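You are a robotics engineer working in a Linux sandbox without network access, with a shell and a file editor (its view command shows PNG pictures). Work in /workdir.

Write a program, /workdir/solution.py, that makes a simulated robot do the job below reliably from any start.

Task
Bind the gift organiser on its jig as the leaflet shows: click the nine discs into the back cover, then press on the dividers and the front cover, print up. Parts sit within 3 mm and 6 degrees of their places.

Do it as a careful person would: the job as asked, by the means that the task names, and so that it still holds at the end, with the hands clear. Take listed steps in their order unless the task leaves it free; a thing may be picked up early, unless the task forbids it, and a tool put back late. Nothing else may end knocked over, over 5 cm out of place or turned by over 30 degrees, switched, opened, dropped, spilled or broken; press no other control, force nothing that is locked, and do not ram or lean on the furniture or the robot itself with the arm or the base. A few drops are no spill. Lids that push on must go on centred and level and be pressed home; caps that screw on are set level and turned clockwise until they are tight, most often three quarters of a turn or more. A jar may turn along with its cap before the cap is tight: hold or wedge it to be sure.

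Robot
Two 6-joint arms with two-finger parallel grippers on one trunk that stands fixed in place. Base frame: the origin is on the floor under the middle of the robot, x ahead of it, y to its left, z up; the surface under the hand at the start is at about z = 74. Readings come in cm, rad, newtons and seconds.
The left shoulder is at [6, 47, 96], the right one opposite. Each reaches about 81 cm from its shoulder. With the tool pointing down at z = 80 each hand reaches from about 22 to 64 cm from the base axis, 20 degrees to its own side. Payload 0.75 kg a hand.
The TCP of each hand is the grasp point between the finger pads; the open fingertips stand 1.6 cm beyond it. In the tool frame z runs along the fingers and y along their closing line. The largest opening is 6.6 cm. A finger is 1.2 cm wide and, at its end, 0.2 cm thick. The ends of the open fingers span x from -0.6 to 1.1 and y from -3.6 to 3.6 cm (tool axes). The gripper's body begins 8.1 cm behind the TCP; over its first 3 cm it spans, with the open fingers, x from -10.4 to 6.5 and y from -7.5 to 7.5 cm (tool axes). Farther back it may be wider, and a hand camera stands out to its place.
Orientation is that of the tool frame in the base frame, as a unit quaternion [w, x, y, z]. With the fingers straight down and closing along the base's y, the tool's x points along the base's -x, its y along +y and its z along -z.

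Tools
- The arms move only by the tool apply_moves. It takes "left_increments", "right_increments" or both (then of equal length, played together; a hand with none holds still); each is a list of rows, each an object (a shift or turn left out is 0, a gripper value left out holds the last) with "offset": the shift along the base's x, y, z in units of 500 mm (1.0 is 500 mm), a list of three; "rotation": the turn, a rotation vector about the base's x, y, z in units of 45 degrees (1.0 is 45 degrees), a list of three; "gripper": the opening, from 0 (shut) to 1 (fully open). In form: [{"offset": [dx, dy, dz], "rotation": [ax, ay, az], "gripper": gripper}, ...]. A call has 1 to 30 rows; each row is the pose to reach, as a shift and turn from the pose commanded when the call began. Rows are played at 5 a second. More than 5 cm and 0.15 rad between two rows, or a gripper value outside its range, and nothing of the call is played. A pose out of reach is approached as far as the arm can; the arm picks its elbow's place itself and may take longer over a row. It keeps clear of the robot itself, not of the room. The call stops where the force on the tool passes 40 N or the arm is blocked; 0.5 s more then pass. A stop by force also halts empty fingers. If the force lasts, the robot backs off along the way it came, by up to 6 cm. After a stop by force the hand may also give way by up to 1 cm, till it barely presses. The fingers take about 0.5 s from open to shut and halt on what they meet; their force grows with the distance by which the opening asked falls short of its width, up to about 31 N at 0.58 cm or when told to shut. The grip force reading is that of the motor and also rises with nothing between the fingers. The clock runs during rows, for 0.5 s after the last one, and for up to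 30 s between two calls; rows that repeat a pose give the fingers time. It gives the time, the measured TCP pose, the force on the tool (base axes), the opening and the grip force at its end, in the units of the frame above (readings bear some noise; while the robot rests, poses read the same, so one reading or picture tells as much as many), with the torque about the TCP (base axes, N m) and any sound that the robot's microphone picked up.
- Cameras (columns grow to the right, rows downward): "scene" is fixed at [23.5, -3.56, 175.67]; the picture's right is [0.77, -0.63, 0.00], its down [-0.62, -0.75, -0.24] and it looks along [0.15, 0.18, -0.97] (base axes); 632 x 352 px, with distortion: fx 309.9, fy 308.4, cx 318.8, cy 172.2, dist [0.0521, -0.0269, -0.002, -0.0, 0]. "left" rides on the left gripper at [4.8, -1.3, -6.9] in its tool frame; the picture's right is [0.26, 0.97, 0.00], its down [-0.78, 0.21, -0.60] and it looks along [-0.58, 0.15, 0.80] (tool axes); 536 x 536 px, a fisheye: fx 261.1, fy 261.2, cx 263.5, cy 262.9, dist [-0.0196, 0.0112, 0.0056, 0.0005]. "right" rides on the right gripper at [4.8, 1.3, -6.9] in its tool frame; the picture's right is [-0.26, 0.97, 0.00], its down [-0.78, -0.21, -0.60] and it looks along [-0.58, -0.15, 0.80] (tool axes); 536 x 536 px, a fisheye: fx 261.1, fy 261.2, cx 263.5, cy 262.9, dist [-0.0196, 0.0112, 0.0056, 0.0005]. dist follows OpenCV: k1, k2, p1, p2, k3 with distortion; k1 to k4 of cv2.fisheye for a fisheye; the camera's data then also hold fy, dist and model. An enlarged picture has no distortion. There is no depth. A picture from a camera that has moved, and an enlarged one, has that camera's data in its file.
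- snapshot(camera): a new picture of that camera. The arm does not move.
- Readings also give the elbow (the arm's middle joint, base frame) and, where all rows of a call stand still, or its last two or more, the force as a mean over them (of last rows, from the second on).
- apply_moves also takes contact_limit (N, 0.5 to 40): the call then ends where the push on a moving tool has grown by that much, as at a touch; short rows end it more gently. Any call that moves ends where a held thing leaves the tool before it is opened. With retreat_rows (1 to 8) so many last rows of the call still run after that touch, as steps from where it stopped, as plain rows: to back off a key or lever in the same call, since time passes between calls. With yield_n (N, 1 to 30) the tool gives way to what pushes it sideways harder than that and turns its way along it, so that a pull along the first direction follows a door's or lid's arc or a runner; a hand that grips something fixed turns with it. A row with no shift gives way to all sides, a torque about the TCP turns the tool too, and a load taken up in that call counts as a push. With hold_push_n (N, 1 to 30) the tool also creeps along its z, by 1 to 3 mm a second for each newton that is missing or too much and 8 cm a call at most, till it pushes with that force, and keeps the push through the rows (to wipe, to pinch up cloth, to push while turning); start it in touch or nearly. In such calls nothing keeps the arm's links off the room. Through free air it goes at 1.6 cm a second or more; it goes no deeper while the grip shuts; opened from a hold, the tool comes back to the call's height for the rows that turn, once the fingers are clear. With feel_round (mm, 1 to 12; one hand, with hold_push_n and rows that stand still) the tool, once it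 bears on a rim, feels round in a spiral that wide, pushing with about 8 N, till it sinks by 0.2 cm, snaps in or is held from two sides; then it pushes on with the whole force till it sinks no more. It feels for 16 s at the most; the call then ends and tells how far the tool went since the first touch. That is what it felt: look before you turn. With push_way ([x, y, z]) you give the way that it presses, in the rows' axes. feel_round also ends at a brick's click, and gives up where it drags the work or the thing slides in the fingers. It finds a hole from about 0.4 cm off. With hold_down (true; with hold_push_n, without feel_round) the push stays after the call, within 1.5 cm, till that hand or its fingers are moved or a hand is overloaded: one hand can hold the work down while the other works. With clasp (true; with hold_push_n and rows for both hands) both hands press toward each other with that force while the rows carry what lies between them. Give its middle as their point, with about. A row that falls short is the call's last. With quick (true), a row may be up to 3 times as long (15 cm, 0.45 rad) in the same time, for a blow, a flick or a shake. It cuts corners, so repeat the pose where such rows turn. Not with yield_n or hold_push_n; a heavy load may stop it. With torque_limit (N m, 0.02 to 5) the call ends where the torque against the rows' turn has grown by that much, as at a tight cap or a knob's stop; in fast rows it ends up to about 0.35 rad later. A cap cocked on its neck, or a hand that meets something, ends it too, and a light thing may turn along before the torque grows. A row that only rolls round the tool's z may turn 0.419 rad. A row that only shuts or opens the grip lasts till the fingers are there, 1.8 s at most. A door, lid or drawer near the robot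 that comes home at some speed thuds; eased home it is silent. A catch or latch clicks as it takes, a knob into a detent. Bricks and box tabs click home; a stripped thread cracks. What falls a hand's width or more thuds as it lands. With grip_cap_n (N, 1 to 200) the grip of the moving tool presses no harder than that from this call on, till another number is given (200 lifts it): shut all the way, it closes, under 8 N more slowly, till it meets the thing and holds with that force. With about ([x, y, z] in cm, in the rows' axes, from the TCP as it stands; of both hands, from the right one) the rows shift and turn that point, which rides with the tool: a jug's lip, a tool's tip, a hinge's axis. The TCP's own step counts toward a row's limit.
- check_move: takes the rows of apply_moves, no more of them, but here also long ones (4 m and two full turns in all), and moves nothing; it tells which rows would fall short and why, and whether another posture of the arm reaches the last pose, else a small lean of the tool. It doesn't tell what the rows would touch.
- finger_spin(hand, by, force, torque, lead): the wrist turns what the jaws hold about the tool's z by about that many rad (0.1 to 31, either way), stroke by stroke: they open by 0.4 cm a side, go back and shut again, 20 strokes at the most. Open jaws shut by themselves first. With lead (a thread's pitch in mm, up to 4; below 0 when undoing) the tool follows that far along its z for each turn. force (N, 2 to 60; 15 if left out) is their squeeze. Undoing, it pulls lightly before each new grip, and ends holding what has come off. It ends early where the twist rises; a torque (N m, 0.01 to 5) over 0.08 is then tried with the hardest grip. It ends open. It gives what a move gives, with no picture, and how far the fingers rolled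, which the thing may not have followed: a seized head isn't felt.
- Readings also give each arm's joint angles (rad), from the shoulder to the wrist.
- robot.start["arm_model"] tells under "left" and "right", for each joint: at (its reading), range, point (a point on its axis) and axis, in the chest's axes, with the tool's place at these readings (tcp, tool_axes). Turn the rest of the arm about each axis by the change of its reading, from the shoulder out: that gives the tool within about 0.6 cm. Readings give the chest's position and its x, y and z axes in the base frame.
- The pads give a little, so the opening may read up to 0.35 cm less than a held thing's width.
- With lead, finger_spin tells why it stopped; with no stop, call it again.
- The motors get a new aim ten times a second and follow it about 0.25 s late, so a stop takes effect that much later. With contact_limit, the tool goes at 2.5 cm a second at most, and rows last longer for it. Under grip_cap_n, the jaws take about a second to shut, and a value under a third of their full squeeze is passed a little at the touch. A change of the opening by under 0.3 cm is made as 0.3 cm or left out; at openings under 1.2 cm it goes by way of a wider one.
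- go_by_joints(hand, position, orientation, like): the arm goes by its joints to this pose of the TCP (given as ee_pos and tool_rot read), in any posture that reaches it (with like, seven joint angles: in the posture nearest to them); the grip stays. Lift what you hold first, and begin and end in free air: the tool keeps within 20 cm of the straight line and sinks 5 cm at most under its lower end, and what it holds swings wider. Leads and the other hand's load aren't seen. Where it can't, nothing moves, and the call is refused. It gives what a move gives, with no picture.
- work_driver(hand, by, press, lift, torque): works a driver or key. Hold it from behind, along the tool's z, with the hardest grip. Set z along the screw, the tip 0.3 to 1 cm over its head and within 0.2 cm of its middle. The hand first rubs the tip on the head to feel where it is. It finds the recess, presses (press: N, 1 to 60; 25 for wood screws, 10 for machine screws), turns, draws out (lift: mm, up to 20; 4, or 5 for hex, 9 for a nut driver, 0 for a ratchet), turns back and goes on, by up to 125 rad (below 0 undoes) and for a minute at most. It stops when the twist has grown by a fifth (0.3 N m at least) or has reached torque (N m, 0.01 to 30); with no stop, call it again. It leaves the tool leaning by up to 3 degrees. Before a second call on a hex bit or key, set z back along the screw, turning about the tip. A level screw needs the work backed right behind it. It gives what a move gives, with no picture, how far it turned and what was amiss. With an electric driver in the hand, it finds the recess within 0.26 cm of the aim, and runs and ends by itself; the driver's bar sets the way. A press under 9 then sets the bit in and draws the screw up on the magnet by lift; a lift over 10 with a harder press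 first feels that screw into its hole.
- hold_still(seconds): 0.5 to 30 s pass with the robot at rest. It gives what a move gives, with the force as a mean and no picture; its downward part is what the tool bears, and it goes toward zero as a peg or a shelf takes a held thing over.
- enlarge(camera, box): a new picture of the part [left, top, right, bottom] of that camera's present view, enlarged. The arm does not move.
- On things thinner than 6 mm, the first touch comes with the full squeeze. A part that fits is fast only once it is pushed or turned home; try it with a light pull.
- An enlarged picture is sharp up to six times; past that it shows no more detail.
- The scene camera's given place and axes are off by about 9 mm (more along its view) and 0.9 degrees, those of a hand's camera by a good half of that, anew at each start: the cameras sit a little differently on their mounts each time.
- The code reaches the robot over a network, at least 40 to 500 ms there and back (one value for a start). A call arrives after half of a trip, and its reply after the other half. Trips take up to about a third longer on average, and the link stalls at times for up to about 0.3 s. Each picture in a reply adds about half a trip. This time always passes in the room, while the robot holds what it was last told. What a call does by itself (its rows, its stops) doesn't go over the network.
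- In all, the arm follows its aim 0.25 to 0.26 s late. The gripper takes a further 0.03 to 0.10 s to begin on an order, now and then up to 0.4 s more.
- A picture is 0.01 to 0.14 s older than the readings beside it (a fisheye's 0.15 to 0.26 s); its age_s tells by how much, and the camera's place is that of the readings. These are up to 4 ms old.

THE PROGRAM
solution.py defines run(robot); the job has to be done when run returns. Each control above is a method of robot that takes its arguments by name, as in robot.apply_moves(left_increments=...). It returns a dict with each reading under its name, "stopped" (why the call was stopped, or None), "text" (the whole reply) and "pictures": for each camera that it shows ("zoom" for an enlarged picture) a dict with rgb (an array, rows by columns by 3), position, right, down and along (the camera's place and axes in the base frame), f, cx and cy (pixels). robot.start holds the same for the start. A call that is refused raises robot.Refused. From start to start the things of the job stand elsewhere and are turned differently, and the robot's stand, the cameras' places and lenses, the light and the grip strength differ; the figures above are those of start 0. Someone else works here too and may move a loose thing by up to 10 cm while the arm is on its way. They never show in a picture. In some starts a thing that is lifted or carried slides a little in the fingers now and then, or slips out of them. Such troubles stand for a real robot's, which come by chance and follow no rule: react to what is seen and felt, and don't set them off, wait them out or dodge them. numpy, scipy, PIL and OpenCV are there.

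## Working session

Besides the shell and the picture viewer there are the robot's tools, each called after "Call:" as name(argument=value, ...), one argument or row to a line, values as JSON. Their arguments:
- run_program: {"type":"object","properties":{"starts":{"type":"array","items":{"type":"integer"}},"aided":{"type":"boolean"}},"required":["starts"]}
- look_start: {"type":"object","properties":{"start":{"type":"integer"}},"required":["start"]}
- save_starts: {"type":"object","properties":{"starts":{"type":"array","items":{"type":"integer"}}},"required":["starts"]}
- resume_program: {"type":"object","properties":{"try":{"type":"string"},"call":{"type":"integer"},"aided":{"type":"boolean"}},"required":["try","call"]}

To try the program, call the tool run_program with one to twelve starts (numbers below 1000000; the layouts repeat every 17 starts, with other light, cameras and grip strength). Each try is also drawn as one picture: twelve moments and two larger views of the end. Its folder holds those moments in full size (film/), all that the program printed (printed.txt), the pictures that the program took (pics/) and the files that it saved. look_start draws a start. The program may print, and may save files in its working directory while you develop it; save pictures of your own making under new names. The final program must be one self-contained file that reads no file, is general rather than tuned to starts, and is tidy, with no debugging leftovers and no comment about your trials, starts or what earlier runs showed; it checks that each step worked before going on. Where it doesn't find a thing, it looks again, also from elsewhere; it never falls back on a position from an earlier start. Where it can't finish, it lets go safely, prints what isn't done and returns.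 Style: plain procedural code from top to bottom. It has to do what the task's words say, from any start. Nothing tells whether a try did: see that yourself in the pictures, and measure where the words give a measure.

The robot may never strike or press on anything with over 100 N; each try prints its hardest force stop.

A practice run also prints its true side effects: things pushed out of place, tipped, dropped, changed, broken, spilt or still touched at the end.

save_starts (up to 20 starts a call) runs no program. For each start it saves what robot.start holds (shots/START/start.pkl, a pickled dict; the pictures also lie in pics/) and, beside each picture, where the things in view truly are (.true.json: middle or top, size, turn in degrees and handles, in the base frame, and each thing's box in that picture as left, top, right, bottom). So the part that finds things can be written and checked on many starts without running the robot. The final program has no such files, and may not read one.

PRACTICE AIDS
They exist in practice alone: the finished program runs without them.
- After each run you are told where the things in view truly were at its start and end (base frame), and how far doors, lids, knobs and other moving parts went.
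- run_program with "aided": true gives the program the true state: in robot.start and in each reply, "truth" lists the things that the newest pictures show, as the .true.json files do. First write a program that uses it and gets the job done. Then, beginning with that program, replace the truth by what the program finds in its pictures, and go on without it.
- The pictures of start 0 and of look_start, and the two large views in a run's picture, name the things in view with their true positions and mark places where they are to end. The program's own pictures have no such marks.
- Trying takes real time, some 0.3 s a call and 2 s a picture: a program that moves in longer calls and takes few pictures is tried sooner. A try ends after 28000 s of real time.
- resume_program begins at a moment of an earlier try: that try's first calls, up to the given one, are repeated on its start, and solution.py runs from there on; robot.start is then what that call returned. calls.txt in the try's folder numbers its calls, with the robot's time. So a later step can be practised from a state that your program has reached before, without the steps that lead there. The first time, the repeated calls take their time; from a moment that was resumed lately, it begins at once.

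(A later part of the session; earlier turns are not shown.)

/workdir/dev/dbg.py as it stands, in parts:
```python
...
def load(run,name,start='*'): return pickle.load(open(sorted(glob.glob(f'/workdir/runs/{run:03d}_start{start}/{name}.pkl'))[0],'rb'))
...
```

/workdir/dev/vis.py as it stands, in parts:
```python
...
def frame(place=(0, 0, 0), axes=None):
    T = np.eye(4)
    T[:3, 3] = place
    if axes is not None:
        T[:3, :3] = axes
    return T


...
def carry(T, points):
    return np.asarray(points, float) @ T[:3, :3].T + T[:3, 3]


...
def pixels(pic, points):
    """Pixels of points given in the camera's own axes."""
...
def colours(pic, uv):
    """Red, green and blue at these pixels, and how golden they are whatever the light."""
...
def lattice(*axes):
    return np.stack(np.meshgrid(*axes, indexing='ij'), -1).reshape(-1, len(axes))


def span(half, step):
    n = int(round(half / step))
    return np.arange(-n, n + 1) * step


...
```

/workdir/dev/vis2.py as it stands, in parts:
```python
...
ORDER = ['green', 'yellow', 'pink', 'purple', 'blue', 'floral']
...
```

```bash
cd /workdir/dev && cat vis2.py mot.py devlog.py
```

```text
# ---------------------------------------------------------------- the sheets
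# A sheet's frame: the origin in the middle of its spine; x along the spine, the sheet toward -y, its print toward z.

ORDER = ['green', 'yellow', 'pink', 'purple', 'blue', 'floral']
SLOT_PITCH = 3.0


def sheet_size(name):
    """Half the length of the spine, and the width without the tab."""
    return (12.05, 19.0) if name == 'floral' else (11.75, 18.0)


def fore_edge(name):
    """The pieces of the edge opposite the spine, as from x, to x and y. The tabs step along it in the binding's order."""
    half, width = sheet_size(name)
    if name not in ORDER[:5]:
        return [(0.5 - half, half - 0.5, -width)]
    tab = -11.4 + 4.56 * ORDER.index(name)
    pieces = [(0.5 - half, tab - 0.3, -width), (tab + 0.5, tab + 4.1, -width - 1), (tab + 4.9, half - 0.5, -width)]
    return [p for p in pieces if p[1] > p[0]]


def face_outline(name, step=0.35):
    """A sheet seen from its printed side: its edges and its label."""
    half, width = sheet_size(name)
    parts = [edge((0.5 - half, 0, 0.1), (half - 0.5, 0, 0.1), (0, 1, 0), ANY, step)]
    parts += [edge((a, y, 0.1), (b, y, 0.1), (0, 1, 0), ANY, step) for a, b, y in fore_edge(name)]
    parts += [edge((s * half, -0.5, 0.1), (s * half, 0.5 - width, 0.1), (1, 0, 0), ANY, step) for s in (-1, 1)]
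    left, right, near, far = -1.5, 2.55, -4.1, -14.65
    parts += [edge((x, near - 0.4, 0.1), (x, far + 0.4, 0.1), (s, 0, 0), BRIGHT, step) for x, s in ((left, 1), (right, -1))]
    parts += [edge((left + 0.4, y, 0.1), (right - 0.4, y, 0.1), (0, s, 0), BRIGHT, step) for y, s in ((near, -1), (far, 1))]
    return np.vstack(parts)


def rim_outline(name, slot, eye, far_end):
    """The cut edges of a sheet that stands in a slot of the sorter, seen from beside and above it."""
    half, width = sheet_size(name)
    middle = -slot * SLOT_PITCH
    toward = np.sign(eye[2] - middle)
    parts = []
    for z, contrast in ((middle - 0.1 * toward, ANY), (middle + 0.1 * toward, BRIGHT)):
        parts.append(edge((-half, -4, z), (-half, 0.5 - width, z), (0, 0, -toward), contrast, 0.5))
        parts += [edge((a, y, z), (b, y, z), (0, 0, -toward), contrast, 0.7) for a, b, y in fore_edge(name)]
    if far_end:
        parts.append(edge((half, -4, middle), (half, 0.5 - width, middle), (1, 0, 0), ANY, 0.7))
    return np.vstack(parts)


# ---------------------------------------------------------------- moving the arms

HANDS = ('left', 'right')
DOWN = np.diag([-1.0, 1.0, -1.0])
JOINTS = [0, 1, 3, 4, 5, 6]
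SLACK = np.array([0.001, 0.017, 0.005, 0.001, 0.002, 0.0015])
CREEP_TIME = 20
state = {}


def tool(hand):
    """The tool's pose as the arm reads it."""
    return tool_frame(state['reply'], hand)


def joints(hand):
    return np.array(state['reply'][hand + '_joint angles'])[JOINTS]


def push(hand):
    """The upward force on the tool."""
    return state['reply'][hand + '_contact_force'][2]


def opening(hand):
    return state['reply'][hand + '_width']


def jacobian(hand):
    arm = state['robot'].start['arm_model'][hand]
    T, points, axes = np.eye(4), [], []
    for j, angle in zip(JOINTS, joints(hand)):
        point, axis = np.array(arm['point'][j]), np.array(arm['axis'][j])
        points.append(carry(T, point))
        axes.append(T[:3, :3] @ axis)
        T = T @ frame(point, turn(axis * (angle - arm['at'][j]))) @ frame(-point)
    return np.vstack([np.cross(axes, carry(T, arm['tcp']) - np.array(points)).T, np.array(axes).T])


def gap(T, goal):
    """The shift and turn that lead from T to goal."""
    return np.r_[goal[:3, 3] - T[:3, 3], turn_of(goal[:3, :3] @ T[:3, :3].T)]


def play(hand, steps, grip=None, **options):
    """Play rows of shift (cm) and turn (rad), and keep count of how far each joint trails its command."""
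    rows = [{'offset': (s[:3] / 50).tolist(), 'rotation': (s[3:] / (np.pi / 4)).tolist()} for s in np.array(steps, float)]
    if grip is not None:
        for row, width in zip(rows, np.atleast_1d(grip)):
            row['gripper'] = float(np.clip(width / 6.6, 0, 1))
    before, J = joints(hand), jacobian(hand)
    reply = state['robot'].apply_moves(**{hand + '_increments': rows}, **options)
    idle = HANDS[hand == 'left']
    state['trail'][idle] *= np.exp((state['reply']['clock'] - reply['clock']) / CREEP_TIME)
    state['reply'] = reply
    state['snaps'] += 'snap' in reply['text']
    moved = joints(hand) - before
    early, late = np.linalg.solve(J, steps[-1]), np.linalg.solve(jacobian(hand), steps[-1])
    trail = np.where(np.abs(moved) > 0.006, np.sign(moved) * SLACK, state['trail'][hand] + (early + late) / 2 - moved)
    turned_back = (early * late < 0) & (np.abs(late - early) > 4 * SLACK)
    way_back = np.sign(late) * late ** 2 / np.maximum(2 * np.abs(late - early), 1e-6)
    state['trail'][hand] = np.clip(np.where(turned_back, np.sign(early) * SLACK + way_back, trail), -SLACK, SLACK)
    if reply['stopped']:
        state['trail'][hand] = np.zeros(6)
    LOG(hand, steps, grip, options, reply, (early + late) / 2, moved)  #D
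    return reply


def shift(hand, step, pace=3.5, rest=0, lead=np.zeros(6), **options):
    """One straight move by a shift and turn, eased at both ends; lead is added from the first row on."""
    step = np.r_[step, np.zeros(6 - len(step))]
    n = int(max(1, np.ceil(np.linalg.norm(step[:3]) / pace), np.ceil(np.linalg.norm(step[3:]) / 0.11)))
    if n + rest > 29:
        shift(hand, step / 2, pace, 0, lead, **options)
        return shift(hand, step / 2, pace, rest, **options)
    t = np.arange(0 if lead.any() else 1, n + 1) / n
    t -= 0.25 * np.sin(2 * np.pi * t) / (2 * np.pi)
    return play(hand, lead + np.outer(np.r_[t, np.ones(rest)], step), **options)


def loosen(hand, turns):
    """The extra command that the joints need to come loose from their friction for these turns."""
    return jacobian(hand) @ np.where(turns != 0, np.sign(turns) * SLACK - state['trail'][hand], 0)


def go(hand, goal, rest=1, **options):
    """Move straight to a pose. Joints that are nearly right stay as they are."""
    step = gap(tool(hand), goal)
    J = jacobian(hand)
    turns = np.linalg.solve(J, step)
    turns[np.abs(turns) * np.maximum(np.linalg.norm(J[:3], axis=0), 10) < 0.08] = 0
    return shift(hand, J @ turns, rest=rest, lead=loosen(hand, turns), **options)


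def trim(hand, goal, within, tries=6):
    """Bring the fingertips sideways to a pose with the wrist, whose joints move most finely.

    within: the distances allowed along the tool's x and y."""
    for n in range(tries + 1):
        across = tool(hand)[:3, :2]
        miss = gap(tool(hand), goal)[:3] @ across
        if (np.abs(miss) < within).all() or n == tries:
            return (np.abs(miss) < within).all()
        if np.linalg.norm(miss) > 0.45:
            go(hand, goal, rest=2)
        else:
            turns = np.zeros(6)
            turns[3:5] = 0.8 * np.linalg.solve(across.T @ jacobian(hand)[:3, 3:5], miss)
            turns[np.abs(turns) < 0.0008] = 0
            shift(hand, jacobian(hand) @ turns + loosen(hand, turns), rest=2)


def set_grip(hand, width, **options):
    return play(hand, np.zeros((2, 6)), grip=width, **options)


# ---------------------------------------------------------------- looking

def look(hand):
    """A picture from a hand's camera, and the transform from the world to that camera's true axes."""
    pic = state['robot'].snapshot(camera=hand)['pictures'][hand]
    read = camera_frame(pic) @ state['nominal'][hand]
    return pic, state['mount'][hand] @ inv(frame(read[:3, 3], state['skew'][hand] @ read[:3, :3]))


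def as_read(hand, T):
    """What the arm has to read for the tool to be truly at T."""
    return frame(T[:3, 3], state['skew'][hand].T @ T[:3, :3])


def truly(hand):
    T = tool(hand)
    return frame(T[:3, 3], state['skew'][hand] @ T[:3, :3])


def above(T, height):
    return frame([0, 0, height]) @ T


def begin(robot):
    state.update(robot=robot, reply=robot.start, snaps=0, trail={h: np.zeros(6) for h in HANDS},
                 skew={h: np.eye(3) for h in HANDS}, nominal={}, mount={}, clear={h: 0 for h in HANDS},
                 full=list(range(9)), seated=[], bound=[], sorter=None, slots={}, offset=np.zeros(3))

import pickle
np.set_printoptions(precision=2, suppress=True, linewidth=170)
LOGF=open('log.txt','w'); NCALL=[0]
def P(*a): print(*a,file=LOGF,flush=True)
CALLS=[]
def LOG(hand,steps,grip,options,r,asked,moved):
    CALLS.append((hand,asked,moved,r[hand+'_contact_force']))
    extra=[l for l in r['text'].split('\n') if not l.startswith(('clock','left','right','chest','truth'))]
    P('  ',r['clock'],hand[0],np.array(steps[-1])[:3],len(steps),'' if grip is None else 'g%.1f'%np.atleast_1d(grip)[-1],options or '','p',np.array(r[hand+'_ee_pos']),'F',r[hand+'_contact_force'],'w',r[hand+'_width'],r[hand+'_gripper_force'],' | '.join(extra)[:300])
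def vec(T): return np.r_[np.degrees(turn_of(T)),T[:3,3]]
SAVED={}
def save(name,obj):
    n=SAVED[name]=SAVED.get(name,-1)+1
    strip=lambda o: {k:v for k,v in o.items() if k!='float'} if isinstance(o,dict) else o
    pickle.dump(tuple(map(strip,obj)) if isinstance(obj,tuple) else obj,open('%s%d.pkl'%(name,n),'wb'))
def save_state(name='state'): save(name,{k:v for k,v in state.items() if k not in('robot','reply')})
def truth(pat,r=None):
    r=r or state['robot'].snapshot(camera='scene')
    return [t for t in r.get('truth',[]) if any(p in t['name'] for p in pat.split('|'))]
def ptruth(pat,r=None):
    for t in truth(pat,r): P('   T',t['name'],t.get('centre'),t.get('yaw'),t.get('tilt'),t.get('foot_top_z'))
def zoom_at(cam,pic,C,p,half):
    u,v=pixels(pic,carry(C,p)); return state['robot'].enlarge(camera=cam,box=[int(u-half),int(v-half),int(u+half),int(v+half)])
```

```bash
cd /workdir/dev && cat discs.py e5.py
```

```text
# ---------------------------------------------------------------- finding the jig and the holder

UPRIGHT = rz(-90) @ DOWN
LOOKOUTS = [(42, 20, 102), (42, 34, 102), (50, 26, 100), (34, 26, 102)]


def calibrate(hand):
    """Learn from its open fingers where a hand's camera sits. Tells how clearly they showed at best."""
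    pic = state['robot'].snapshot(camera=hand)['pictures'][hand]
    nominal = state['nominal'].setdefault(hand, inv(camera_frame(pic)) @ tool(hand))
    mount, clear = fit_fingers(pic, nominal, opening(hand))
    P('mount', hand, vec(inv(nominal) @ mount), clear)  #D
    if clear >= state['clear'][hand]:
        state['mount'][hand], state['clear'][hand] = mount, clear
    return state['clear'][hand]


def eye_of(C):
    return inv(C)[:3, 3]


def see_jig(reach=0.6, yaws=(0,)):
    """Measure the jig with the left camera. Its axes tell how the hand is truly turned.

    Returns the picture and its camera from the world, or None where the jig didn't show clearly."""
    pic, C = look('left')
    J = state['jig']

    def model(T):
        return jig_outline(eye_of(C @ T), state['seated'], not state['bound'])

    shifts = lattice(span(reach, 0.2), span(reach, 0.2), span(0.5, 0.5))
    found = [best_shift(pic, C @ J @ frame(axes=rz(a)), model(J), shifts) + (a,) for a in yaws]
    step, _, yaw = max(found, key=lambda f: f[1])
    T, on = fit_outline([(pic, C)], model, J, [2, 2, 3, 2, 2, 2], [5, 3, 2, 2], start=J @ frame(axes=rz(yaw)) @ frame(step))
    P('jig', vec(T), on.mean(), on.sum())  #D
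    save('jig', (pic, C @ T, list(state['seated']), on, state['mount']['left']))  #D
    if on.mean() < 0.35:
        return None
    E, p = T[:3, :3].T, tool('left')[:3, 3]
    state['skew']['left'] = E @ state['skew']['left']
    state['jig'] = frame(p + E @ (T[:3, 3] - p))
    P('    =>', state['jig'][:3, 3], 'skew', np.degrees(turn_of(state['skew']['left'])))  #D
    return pic, C @ T @ inv(state['jig'])


def find_jig():
    for place in LOOKOUTS:
        go('left', frame(place, UPRIGHT))
        calibrate('left')
        J, match = search_table(*look('left'), JIG_PATTERN, 76.6, 0)
        if match > 0.5:
            go('left', frame(J[:3, 3] + [0, -3, 13], UPRIGHT))
            clear = calibrate('left')
            J, match = search_table(*look('left'), JIG_PATTERN, 76.6, 0)
            state['jig'] = frame(J[:3, 3])
            P('search', vec(J), match)  #D
            if clear > 0.6 and see_jig(1.2, span(8, 2)) and see_jig():
                return True
    return False


def see_holder(reach):
    """Measure the holder, and note which of its seats in view hold a disc."""
    pic, C = look('left')
    H = frame(np.r_[state['holder'][:2, 3], state['jig'][2, 3] - 0.97], state['holder'][:3, :3])

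    def model(T):
        return holder_outline(eye_of(C @ T), state['full'])

    shifts = lattice(span(reach, 0.15), span(reach, 0.15), [0])
    found = [best_shift(pic, C @ H @ frame(axes=rz(a)), model(H), shifts) + (a,) for a in span(4, 2)]
    step, _, yaw = max(found, key=lambda f: f[1])
    T, on = fit_outline([(pic, C)], model, H, [0.7, 0.7, 4, 2, 2, 0.3], [6, 4, 3, 2], start=H @ frame(axes=rz(yaw)) @ frame(step))
    shown = in_view(pic, pixels(pic, carry(C @ T, model(T)[:, :3]))).mean()
    P('holder', vec(T), on.mean(), shown)  #D
    save('holder', (pic, C @ T, list(state['full']), on))  #D
    if on.mean() < 0.4 * shown or shown < 0.2:
        return None
    state['holder'] = frame(T[:3, 3], rz(np.degrees(turn_of(T)[2])))
    return pic, C @ T


def find_holder():
    for place in LOOKOUTS[1:] + LOOKOUTS[:1]:
        go('left', as_read('left', frame(place, UPRIGHT)))
        H, match = search_table(*look('left'), HOLDER_PATTERN, 75.6, state['jig'][1, 3] + 9)
        P('search', vec(H), match)  #D
        if match > 0.5:
            state['holder'] = H
            go('left', as_read('left', H @ frame([0, 0, 14], UPRIGHT)))
            if see_holder(2.1):
                return True
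    return False


# ---------------------------------------------------------------- the discs

GRASP = frame([0, -0.15, 1.8], UPRIGHT)


def come_down(hand, goal, heights, **options):
    """Descend to a pose by stages, each of which puts right what the last one missed."""
    for height in heights:
        go(hand, above(goal, height), rest=2, pace=1.2, **options)


def take_disc():
    """Lift the next disc out of the holder."""
    seat = state['full'][0]
    go('left', as_read('left', above(state['holder'] @ frame(SEATS[seat]) @ GRASP, 5)), grip=2.2)
    view = see_holder(0.9)
    if not view:
        return False
    goal = as_read('left', state['holder'] @ frame(SEATS[seat]) @ GRASP)
    come_down('left', goal, (3.2, 1.8))
    trim('left', above(goal, 1.8), (0.15, 0.15))
    come_down('left', goal, (0.7, 0))
    trim('left', goal, (0.12, 0.08))
    P('grasp', vec(inv(goal) @ tool('left')))  #D
    set_grip('left', 0)
    state['full'].remove(seat)
    go('left', above(goal, 2.5), pace=0.8, rest=0)
    go('left', above(goal, 6), rest=0)
    return 0.35 < opening('left') < 0.8


def held_disc(pic):
    """Where the disc is between the fingers, in the tool's axes."""
    mount, guess = state['mount']['left'], inv(GRASP)

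    def model(T):
        outline = disc_outline(np.zeros(3), eye_of(mount @ T), -RADIUS, 0.07)
        return outline[(outline[:, 1] > 0.9) | ((outline[:, 1] < 0) & (np.abs(outline[:, 6]) < 0.6))]

    step, _ = best_shift(pic, mount @ guess, model(guess), lattice(span(0.1, 0.05), span(0.8, 0.1), span(0.8, 0.2)))
    T, on = fit_outline([(pic, mount)], model, guess, [0.1, 0.3, 0.3, 0.05, 0.4, 0.3], [4, 3, 2], start=guess @ frame(step))
    P('held', vec(inv(guess) @ T), on.mean())  #D
    save('held', (pic, mount @ T, on))  #D
    return frame(T[:3, 3], guess[:3, :3])


def seat_disc(k):
    """Lower the held disc into pocket k and press till it clicks."""
    def goal():
        return as_read('left', state['jig'] @ frame(POCKETS[k]) @ inv(disc))

    disc = inv(GRASP)
    go('left', above(goal(), 4.5))
    come_down('left', goal(), (3.0, 2.1))
    view = see_jig()
    disc = held_disc(view[0])
    come_down('left', goal(), (1.5,))
    trim('left', above(goal(), 1.5), (0.12, 0.04))
    snaps, sent, top = state['snaps'], 0, tool('left')[2, 3]
    for _ in range(14):
        P('at', vec(inv(state['jig'] @ frame(POCKETS[k])) @ truly('left') @ disc))  #D
        shift('left', [0, 0, -0.35], pace=0.2, rest=2)
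        sent += 0.35
        if state['snaps'] > snaps or push('left') > 30:
            break
    P('end', vec(inv(state['jig'] @ frame(POCKETS[k])) @ truly('left') @ disc))  #D
    shift('left', [0, 0, sent - (top - tool('left')[2, 3]) + 0.3], pace=0.6, rest=1)
    set_grip('left', 1.5)
    go('left', above(goal(), 2.5), pace=0.8, rest=0)
    go('left', above(goal(), 5), rest=0)
    if state['snaps'] > snaps:
        state['seated'].append(k)
    return state['snaps'] > snaps
def run(robot):
    begin(robot)
    go('right',frame([32,-38,110],DOWN)); calibrate('right')
    print(find_jig(),find_holder())
    for k in range(9):
        a=take_disc(); b=seat_disc(k); print(k,a,b,end='; '); P('=== DISC',k,a,b)
        if not b: break
    go('left',frame([40,25,100],UPRIGHT)); save_state(); save('calls',CALLS)
```

```bash
cd /workdir/dev && cat sheets.py e12.py res.py dbg.py lg.sh
```

```text
# ---------------------------------------------------------------- watching the sheets
# The left hand watches while the right one carries. Poses of sheets are kept in the jig's frame. The sorter's pose
# is that of a sheet in its first slot.

WATCHES = [frame([1.5, 3, 25], rz(-8) @ rx(-32) @ UPRIGHT), frame([-2, 1, 22], rx(-30) @ UPRIGHT),
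           frame([5, 1, 22], rz(-16) @ rx(-30) @ UPRIGHT)]
STANDING = rx(-90)
SORTER_FLOOR = -1.37
TINTS = {'green': [(35, 75, 40)], 'yellow': [(200, 135, 20)], 'pink': [(170, 85, 85)], 'purple': [(85, 35, 55)],
         'blue': [(40, 70, 100)], 'floral': [(170, 35, 35), (215, 170, 145)]}


def watch(first=0):
    """Take the left hand to where it overlooks the jig and the sorter, and measure its camera against the jig."""
    for pose in WATCHES[first:] + WATCHES[:first]:
        go('left', as_read('left', state['jig'] @ pose), grip=6.6, rest=2)
        pic, C = look('left')
        C = C @ state['jig']
        model = np.vstack([jig_outline(eye_of(C), state['seated'], not state['bound']), jig_far_outline()])
        start, _ = search_pose(pic, C, model[::3], [4, 4, 4, 0.5, 0.5, 0.5], pose[:3, 3])
        T, on = fit_outline([(pic, C)], model, np.eye(4), [5, 5, 5, 0.5, 0.5, 0.5], [4, 3, 2, 2], pose[:3, 3], inv(C) @ start)
        P('watch', vec(frame(-pose[:3, 3]) @ T @ frame(pose[:3, 3])), on.mean())  #D
        save('watch', (pic, C @ T, model, on, C))  #D
        if on.mean() > 0.45:
            state['watched'], pic['eye'] = T, C @ T
            return pic
    return None


def glance():
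    """A further picture from the watching hand, with its camera from the jig."""
    pic, C = look('left')
    C = C @ state['jig'] @ state['watched']
    model = jig_outline(eye_of(C), state['seated'], False)
    T, _ = fit_outline([(pic, C)], model, np.eye(4), [0.15, 0.15, 0.15, 0.05, 0.05, 0.05], [3, 2], eye_of(C))
    P('glance', vec(T))  #D
    pic['eye'] = C @ T
    return pic


def see_sheet(pic, name, guess, spread, pivot):
    """The pose of a sheet near guess in a picture of the watching hand, or None."""
    model, eye = face_outline(name), pic['eye']
    start, _ = search_pose(pic, eye @ guess, model[::2], spread, pivot)
    S, on = fit_outline([(pic, eye)], model, guess, 1.5 * np.array(spread), [3, 2, 2], pivot, inv(eye) @ start)
    P('sheet', name, vec(S), on.mean(), vec(frame(-np.array(pivot)) @ inv(guess) @ S @ frame(pivot)))  #D
    save('sheet', (pic, eye, S, name, on, guess, spread, pivot))  #D
    return S if on.mean() > 0.45 else None


def in_slot(sorter, slot):
    return sorter @ frame([0, 0, -slot * SLOT_PITCH])


def see_sorter(pic):
    """Measure the sorter by its foremost sheet: where it was last, else anywhere beside the jig."""
    slot = min(state['slots'], default=0)
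    name = state['slots'].get(slot)
    spread, middle = [1, 2, 0.4, 0.5, 0.2, 0.5], (0, -9, 0)
    S = None if state['sorter'] is None else see_sheet(pic, name, in_slot(state['sorter'], slot), spread, middle)
    if S is None:
        found = []
        for yaw in span(36, 6):
            guess = frame([0, -40, SORTER_FLOOR], rz(yaw) @ STANDING)
            step, score = best_shift(pic, pic['eye'] @ guess, face_outline(name, 0.6), lattice(span(24, 0.4), [0], span(18, 0.6)))
            found.append((score, guess @ frame(step)))
        S = see_sheet(pic, name, max(found, key=lambda f: f[0])[1], spread, middle)
    if S is None:
        return False
    yaw = np.degrees(np.arctan2(S[1, 0], S[0, 0]))
    state['sorter'] = in_slot(frame(np.r_[carry(S, middle)[:2], SORTER_FLOOR], rz(yaw) @ STANDING), -slot)
    return True


def name_slots(pic):
    """Tell the sheets in the sorter apart by the strips of them that show over one another."""
    eye = pic['eye']
    strips = [carry(in_slot(state['sorter'], slot), lattice(span(10.5, 0.1), [-17.72], [0.35])) for slot in range(6)]
    corners = pixels(pic, carry(eye, np.vstack(strips)))
    box = np.clip(np.r_[corners.min(0) - 15, corners.max(0) + 15], 0, pic['rgb'].shape[0] - 1)
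    zoom = state['robot'].enlarge(camera='left', box=[int(b) for b in box])['pictures']['zoom']
    eye = inv(camera_frame(zoom)) @ camera_frame(pic) @ eye
    likeness = np.zeros((6, 6))
    for slot, strip in enumerate(strips):
        seen = colours(zoom, pixels(zoom, carry(eye, strip)))[:, :3] + 5
        for k, name in enumerate(ORDER):
            tints = np.array(TINTS[name]) + 5
            apart = seen[:, None] / seen.sum(1)[:, None, None] - tints / tints.sum(1)[:, None]
            likeness[slot, k] = np.exp(-(apart ** 2).sum(2).min(1) / 0.1 ** 2).mean()
    slots, names = linear_sum_assignment(-likeness)
    P('likeness\n', likeness)  #D
    save('names', (zoom, eye, strips))  #D
    if likeness[slots, names].mean() > 0.3:
        state['slots'] = {int(slot): ORDER[k] for slot, k in zip(slots, names)}
    return bool(state['slots'])


def find_sorter():
    for first in range(len(WATCHES)):
        pic = watch(first)
        if pic and see_sorter(pic) and (state['slots'] or name_slots(pic)):
            return True
        state['sorter'] = None
    return False


# ---------------------------------------------------------------- taking a sheet

PEEK = frame([0, 4.5, -8])
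INCLINE = 58


def grip_on(name):
    """The tool on a sheet: by the corner nearest the robot, with the fingers pointing at the sheet's middle."""
    half, width = sheet_size(name)
    return frame([3.75 - half, 1.3 - width, 0], rz(-45) @ rx(90) @ DOWN)


def for_right(T):
    """A pose in the jig's frame, in the right arm's world."""
    return frame(state['offset']) @ state['jig'] @ T


def see_corner(slot):
    """Measure the sorter with the right camera. Returns the pose of the sheet in this slot, or None."""
    pic, C = look('right')
    guess, p = for_right(state['sorter']), tool('right')[:3, 3]
    pivot = carry(inv(guess), p)

    def model(slots):
        return np.vstack([rim_outline(state['slots'][k], k, eye_of(C @ guess), k == min(state['slots'])) for k in slots])

    near = [k for k in state['slots'] if abs(k - slot + 0.5) < 4]
    spread = np.array([1.5, 1.5, 1.5, 0.5, 0.3, 0.5] if state['bound'] else [3, 3, 3, 0.8, 0.5, 0.8])
    start, _ = search_pose(pic, C @ guess, model(near)[::2], spread, pivot, 4000)
    T, on = fit_outline([(pic, C)], model(near), guess, spread, [4, 3, 2, 2], pivot, inv(C) @ start)
    S, own = fit_outline([(pic, C)], model([slot]), T, [1, 0.1, 0.1, 0.02, 0.02, 0.05], [8, 5, 3, 2], (0, 0, -slot * SLOT_PITCH))
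    P('corner', vec(frame(-pivot) @ inv(guess) @ T @ frame(pivot)), on.mean(), 'lean', vec(inv(T) @ S)[0], own.mean())  #D
    save('corner', (pic, C, guess, T, S, model(near), model([slot]), dict(state['slots']), slot, pivot))  #D
    if own.mean() < 0.3:
        return None
    E = guess[:3, :3] @ T[:3, :3].T
    level = frame(p, E) @ frame(-p)
    state['skew']['right'] = E @ state['skew']['right']
    state['offset'] = state['offset'] + (level @ T)[:3, 3] - guess[:3, 3]
    return in_slot(level @ S, slot)


def take_sheet(name):
    """Lift a sheet out of the sorter."""
    slot = next(k for k, n in state['slots'].items() if n == name)
    grip, sorter = grip_on(name), state['sorter']
    peek = as_read('right', for_right(in_slot(sorter, slot)) @ grip @ PEEK)
    go('right', above(peek, 3), grip=6.6)
    go('right', peek, rest=2)
    if not see_sorter(glance()) or np.linalg.norm(gap(sorter, state['sorter'])[:3]) > 1.5:
        return False
    S = see_corner(slot)
    if S is None:
        return False
    goal = as_read('right', S @ grip)
    neighbours = (slot - 1 in state['slots']) + (slot + 1 in state['slots'])
    go('right', goal @ frame([0, 0, -7.5]), grip=(3.0, 2.1, 1.5)[neighbours])
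    for back in (5.5, 3, 1.2, 0):
        stage = goal @ frame([0, 0, -back])
        go('right', stage, rest=2, pace=1.0)
        if back > 5:
            trim('right', stage, (0.3, 0.12))
        P('stage', vec(inv(stage) @ tool('right')))  #D
    set_grip('right', 0)
    go('right', above(goal, 3), pace=1.0, rest=0)
    go('right', above(goal, 21.5), rest=0)
    P('lifted', vec(inv(above(goal, 21.5)) @ tool('right')))  #D
    del state['slots'][slot]
    return True


# ---------------------------------------------------------------- laying a sheet on the discs

def stack():
    """The height of the top of what is bound."""
    return 0.12 + 0.2 * len(state['bound'])


def inclined(height):
    return frame([0, SPINE, height], rx(-INCLINE))


def steer(name, S, goal, spread, pace=1.0):
    """Move the held sheet from S to goal, and measure where it has got to."""
    before = tool('right')
    go('right', for_right(goal) @ inv(for_right(S)) @ before, rest=2, pace=pace)
    guess = inv(for_right(np.eye(4))) @ tool('right') @ inv(before) @ for_right(S)
    return see_sheet(glance(), name, guess, spread, grip_on(name)[:3, 3])


def astray(S, goal):
    """How far the spine is off: along itself, and at its worse end across and in height."""
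    return np.abs(carry(S, [[-10, 0, 0], [10, 0, 0]]) - carry(goal, [[-10, 0, 0], [10, 0, 0]])).max(0)


def set_on_discs(name):
    """Carry the held sheet to the jig, and lower its spine between the discs. Returns its pose, or None."""
    grip = grip_on(name)
    hover = as_read('right', for_right(inclined(7)) @ grip)
    go('right', frame([hover[0, 3], state['jig'][1, 3] - 22, state['jig'][2, 3] + 34.5], hover[:3, :3]), rest=0)
    go('right', hover, rest=2)
    S = see_sheet(glance(), name, inclined(7), [4, 4, 4, 0.8, 0.8, 0.8], grip[:3, 3])
    fine = [1, 1, 1, 0.3, 0.3, 0.3]
    for _ in range(3):
        for height in (4.2, 3.2, 2.9, 2.8, 2.7, 2.7, 2.7):
            if S is None:
                return None
            if S[2, 3] < 3.5 and (astray(S, inclined(S[2, 3])) < (0.18, 0.35, 0.35)).all():
                break
            S = steer(name, S, inclined(height), fine)
        seat = max(0.9, stack() + 0.15)
        for height in (1.9, seat + 0.2, seat):
            if S is not None and S[2, 3] > seat + 0.35 and (height > 1.8 or push('right') < 10):
                S = steer(name, S, inclined(height), fine, 0.4)
        if S is not None and S[2, 3] < seat + 0.6 and abs(S[0, 3]) < 0.5:
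            return S
        if S is not None:
            S = steer(name, S, inclined(4.5), fine)
    return None


def let_down(name, S):
    """Open the fingers and let the sheet's free edge ride down the lower one. The tool rises clear of the sorter."""
    grip, start = grip_on(name), tool('right')
    width = sheet_size(name)[1] + (name == ORDER[0])
    hinge = carry(S, [grip[0, 3], 0, 0])
    steep = np.degrees(np.arctan2(-S[2, 1], S[1, 1]))

    def slope(degrees):
        return rx(-degrees) @ [0, -1, 0]

    def pose(u):
        done = min(u, 1)
        lean = steep + (78 - steep) * done
        foot = hinge + done * (np.array([hinge[0], SPINE, stack() + 0.3]) - hinge)
        rests = foot + width * slope(steep + (8 - steep) * done)
        on_finger = (width + grip[1, 3] + 1.7) * (1 - done ** 2)
        place = rests + (1.7 - on_finger) * slope(lean) + jaws(u) / 2 * (rx(-lean) @ [0, 0, 1]) - [0, 4 * (u - done), 0]
        return frame(start[:3, 3] + place - carry(S, grip[:3, 3]), rx(steep - lean) @ start[:3, :3])

    def jaws(u):
        return min(1.0 + 7 * u, 6.6)

    set_grip('right', jaws(0))
    stages = np.linspace(0, 1.2, 25)[1:]
    play('right', [gap(start, pose(u)) for u in np.r_[stages, stages[-1], stages[-1]]], grip=[jaws(u) for u in stages])
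    P('laid', vec(inv(pose(1.2)) @ tool('right')))  #D
    for _ in range(3):
        S = see_sheet(glance(), name, frame([0, SPINE, stack() + 0.3], rx(-3)), [4, 1, 2, 0.4, 0.4, 0.2], (0, 0, 0))
        if S is not None and carry(S, [0, -18, 0])[2] < 2.7:
            break
        go('right', frame([0, -0.8, 0]) @ tool('right'), pace=0.3, rest=2)
    go('right', above(tool('right'), 24), rest=0)
    go('right', frame([-2, -14, 4]) @ tool('right'), rest=0)
    return S


def press_sheet(wipe):
    """Press the sheet home beside the middle disc. With wipe, first stroke it up against the discs."""
    touch = as_read('left', state['jig'] @ frame([1.3, -4.8 if wipe else -3.2, stack() + 2.0], UPRIGHT))
    go('left', above(touch, 6), grip=0)
    come_down('left', touch, (2.5, 0.9))
    snaps = state['snaps']
    if wipe:
        lean_on(8, 0.3)
        shift('left', [0, 2.0, 0], pace=0.2, rest=2)
    lean_on(32, 0.45)
    go('left', above(touch, 6), rest=0)
    return state['snaps'] > snaps


def lean_on(force, step):
    """Push down with the left hand till something clicks or the force is reached."""
    snaps = state['snaps']
    for _ in range(16):
        if state['snaps'] > snaps or push('left') > force or state['reply']['stopped']:
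            return
        shift('left', [0, 0, -step], pace=0.25, rest=2)
def run(robot):
    restore(robot,'/workdir/runs/012_start8/state0.pkl')
    for name in ORDER:
        P('=====',name); save_state()
        if not (find_sorter() and take_sheet(name)): return print('no take',name)
        S=set_on_discs(name); ptruth(name)
        if S is None: return print('no set',name)
        S=let_down(name,S); ptruth(name)
        ok=False
        for n in range(3):
            ok=press_sheet(n>0 or S is None or S[1,3]<-.8); ptruth(name)
            if ok: break
        print(name,ok,n,end='; ')
        if not ok: return
        state['bound'].append(name)
    watch()
def restore(robot,path):
    begin(robot); s=pickle.load(open(path,'rb')); state.update(s)
    robot.start['arm_model']=pickle.load(open('/workdir/shots/8/start.pkl','rb'))['arm_model']
    state['reply']=robot.hold_still(seconds=0.5)
from vis import *
import pickle,glob,json
from mont import mont
np.set_printoptions(precision=3, suppress=True, linewidth=160)
def load(run,name,start='*'): return pickle.load(open(sorted(glob.glob(f'/workdir/runs/{run:03d}_start{start}/{name}.pkl'))[0],'rb'))
def shot(i): return pickle.load(open(f'/workdir/shots/{i}/start.pkl','rb'))
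def overlay(pic,T,M,ok=None,scale=2,crop=None,im=None):
    if im is None: im=cv2.resize(np.ascontiguousarray(pic['rgb'][...,::-1]),None,fx=scale,fy=scale,interpolation=cv2.INTER_CUBIC)
    uv=pixels(pic,carry(T,M[:,:3]))
    for k,p in enumerate(uv):
        if np.all(np.abs(p)<2000):
            q=(p+0.5)*scale-0.5
            cv2.circle(im,(int(round(q[0])),int(round(q[1]))),1,(0,255,0) if ok is None or ok[k] else (255,0,255),-1)
    if crop: im=im[crop[1]*scale:crop[3]*scale,crop[0]*scale:crop[2]*scale]
    return im
def vec(T): return np.r_[np.degrees(turn_of(T)),T[:3,3]]
exec(open('vis2.py').read())
def rect(pic,T,x0,x1,y0,y1,res=30,z=.1):
    xs,ys=np.arange(x0,x1,1/res),np.arange(y1,y0,-1/res)
    g=lattice(ys,xs,[z])[:,[1,0,2]].reshape(len(ys),len(xs),3)
    return colours(pic,pixels(pic,carry(T,g)))[...,2::-1].astype(np.uint8).copy()
def trueS(t): return frame(np.array(t['centre'])-[0,0,9.5],rz(t['yaw']%180-90)@rx(-90))
#!/bin/bash
# compact log: lg.sh run_start [grep pattern]
sed -E 's/  +/ /g; s/([0-9]\.[0-9]{2})[0-9]+/\1/g' /workdir/runs/$1/log.txt | cut -c1-190 | grep -E "${2:-.}"
```

```bash
cd /workdir/dev; cat mont.py; cat t.py; ls /workdir/runs/020_start8 | head -80; ls /workdir/shots
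```

```text
import sys,cv2,numpy as np,glob
def mont(ims,cols,out='/tmp/a.png',scale=1):
    h=max(i.shape[0] for i in ims); w=max(i.shape[1] for i in ims)
    rows=(len(ims)+cols-1)//cols
    o=np.zeros((rows*h,cols*w,3),np.uint8)
    for k,i in enumerate(ims): o[(k//cols)*h:(k//cols)*h+i.shape[0],(k%cols)*w:(k%cols)*w+i.shape[1]]=i
    if scale!=1: o=cv2.resize(o,None,fx=scale,fy=scale,interpolation=cv2.INTER_AREA)
    cv2.imwrite(out,o)
if __name__=='__main__':
    cols=int(sys.argv[1]); scale=float(sys.argv[2]); ims=[]
    for f in sys.argv[3:]:
        i=cv2.imread(f); cv2.putText(i,f.split('/')[-1][:-4],(4,18),0,0.6,(255,255,0),2); ims.append(i)
    mont(ims,cols,scale=scale)
from dbg import *
for n in (0,1):
    pic,C,M,on,C0=load(19,f'watch{n}'); print('watch',pic['position'],pic['along'])
ims=[]
for n in range(17):
    try: pic,eye,S,name,on,guess,spread,pivot=load(19,f'sheet{n}')
    except: break
    print(n,name,pic['position'],pic['along'])
    if n in (7,11,15):
        im=overlay(pic,eye@S,face_outline(name),on[0]); ims.append(overlay(pic,eye,M,im=im,crop=(130,0,450,340)))
mont(ims,3,scale=.85)
calls.txt
corner0.pkl
corner1.pkl
corner2.pkl
film
film.png
log.txt
names0.pkl
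pics
printed.txt
sheet0.pkl
sheet1.pkl
sheet10.pkl
sheet11.pkl
sheet12.pkl
sheet13.pkl
sheet14.pkl
sheet15.pkl
sheet16.pkl
sheet17.pkl
sheet18.pkl
sheet2.pkl
sheet3.pkl
sheet4.pkl
sheet5.pkl
sheet6.pkl
sheet7.pkl
sheet8.pkl
sheet9.pkl
solution.py
state0.pkl
state1.pkl
state2.pkl
watch0.pkl
watch1.pkl
watch2.pkl
0
1
10
11
12
13
14
15
16
2
3
4
5
6
7
8
9
```

```bash
cd /workdir/dev && cat > t.py <<'EOF'
from dbg import *
ims=[]
for run in (19,20):
    zoom,eye,strips=load(run,'names0')
    print(zoom['rgb'].shape)
    for s in strips:
        c=colours(zoom,pixels(zoom,carry(eye,s)))[:,:3]
        print(np.percentile(c,[25,50,75],axis=0).round().tolist())
    im=np.ascontiguousarray(zoom['rgb'][...,::-1])
    ims.append(im.copy())
    for s in strips:
        for p in pixels(zoom,carry(eye,s))[::6]: cv2.circle(im,(int(p[0]),int(p[1])),1,(255,255,0),-1)
    ims.append(im)
cv2.imwrite('/tmp/a.png',np.vstack(ims[2:]))
EOF
python3 t.py
```

```text
(536, 536, 3)
[[182.0, 118.0, 33.0], [190.0, 125.0, 35.0], [199.0, 133.0, 39.0]]
[[65.0, 30.0, 27.0], [66.0, 31.0, 30.0], [93.0, 59.0, 34.0]]
[[29.0, 36.0, 47.0], [31.0, 37.0, 51.0], [62.0, 41.0, 56.0]]
[[24.0, 45.0, 27.0], [26.0, 46.0, 30.0], [55.0, 50.0, 46.0]]
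[[72.0, 55.0, 45.0], [103.0, 57.0, 47.0], [107.0, 60.0, 52.0]]
[[99.0, 36.0, 24.0], [122.0, 67.0, 51.0], [132.0, 77.0, 60.0]]
(536, 536, 3)
[[182.0, 119.0, 34.0], [191.0, 126.0, 36.0], [199.0, 134.0, 40.0]]
[[65.0, 30.0, 27.0], [67.0, 31.0, 29.0], [109.0, 74.0, 33.0]]
[[28.0, 35.0, 47.0], [30.0, 37.0, 51.0], [68.0, 41.0, 55.0]]
[[23.0, 44.0, 27.0], [26.0, 47.0, 29.0], [62.0, 52.0, 52.0]]
[[60.0, 54.0, 45.0], [102.0, 56.0, 46.0], [105.0, 58.0, 50.0]]
[[98.0, 36.0, 24.0], [122.0, 62.0, 46.0], [131.0, 72.0, 60.0]]
```

View /tmp/a.png

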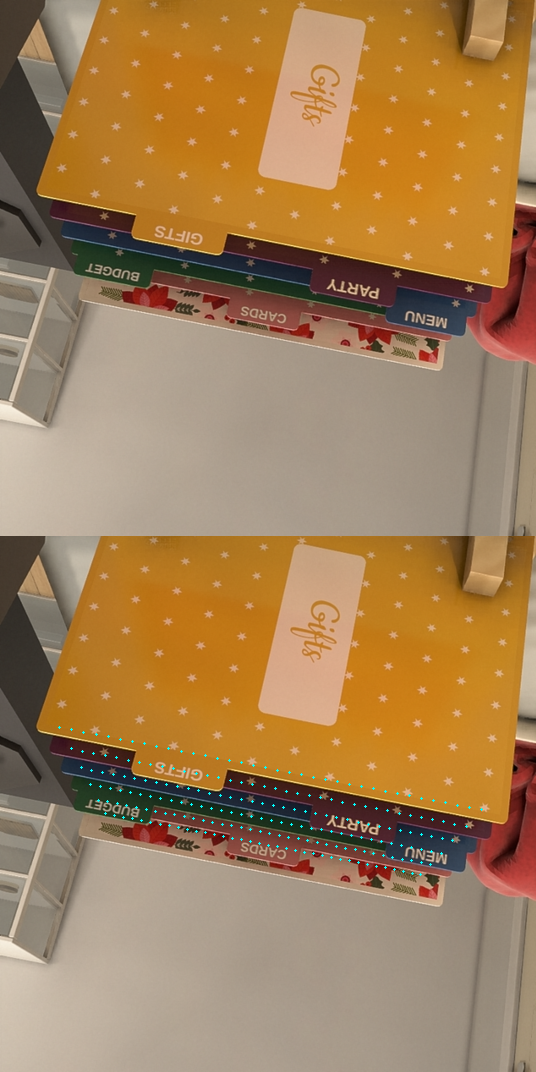

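```bash
cd /workdir/dev && ls -d ../runs/018*; ls ../runs/018_start*/ | head -20; cat e11.py; cat > t.py <<'EOF'
from dbg import *
zoom,eye,strips=load(20,'names0')
st=load(20,'state1')
print(st['sorter'],st['slots'])
names=['yellow','purple','blue','green','pink','floral']
for slot,name in enumerate(names):
    S=st['sorter']@frame([0,0,-3*slot])
    tab=-11.4+4.56*ORDER.index(name)
    pts=lattice(tab+2.3+span(1.7,0.1),[-18.3,-18.7],[0.35]) if name!='floral' else lattice(span(10,0.3),[-18.3,-18.7],[0.35])
    c=colours(zoom,pixels(zoom,carry(eye@S,pts)))[:,:3]
    print(name,np.percentile(c,[25,50,75],axis=0).round().tolist())
EOF
python3 t.py
```

```text
../runs/018_start8
calls.txt
film
film.png
hand0.pkl
hand1.pkl
hand2.pkl
log.txt
pics
printed.txt
solution.py
watch0.pkl
wz0.pkl
WATCH = frame([1.5, 3, 25], rz(-8) @ rx(-32) @ UPRIGHT)
def run(robot):
    restore(robot,'/workdir/runs/012_start8/state0.pkl')
    J=state['jig']
    go('left',as_read('left',J@WATCH),grip=6.6,rest=2)
    pic,C=look('left'); save('watch',(pic,C@J)); z=zoom_at('left',pic,C,[39.4,-14,88],90); save('wz',(z['pictures']['zoom'],))
    for R,w in ((DOWN,6.6),(DOWN,2),(rz(90)@DOWN,2)):
        go('right',frame([38,-4,99],R),grip=w,rest=2)
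        pic,C=look('left'); z=zoom_at('left',pic,C,[38,-4,106],110); save('hand',(pic,C,tool('right'),z['pictures']['zoom']))
[[  1.      0.      0.001  -0.061]
 [ -0.001   0.      1.    -28.687]
 [  0.     -1.      0.     -1.37 ]
 [  0.      0.      0.      1.   ]] {0: 'yellow', 1: 'pink', 2: 'blue', 4: 'purple', 5: 'floral'}
yellow [[180.0, 116.0, 32.0], [182.0, 118.0, 33.0], [186.0, 121.0, 59.0]]
purple [[71.0, 33.0, 37.0], [72.0, 34.0, 38.0], [95.0, 61.0, 45.0]]
blue [[42.0, 52.0, 65.0], [47.0, 58.0, 72.0], [85.0, 74.0, 80.0]]
green [[33.0, 55.0, 33.0], [36.0, 57.0, 35.0], [82.0, 79.0, 59.0]]
pink [[126.0, 67.0, 57.0], [128.0, 70.0, 59.0], [148.0, 104.0, 85.0]]
floral [[134.0, 54.0, 37.0], [150.0, 103.0, 82.0], [171.0, 123.0, 101.0]]
```

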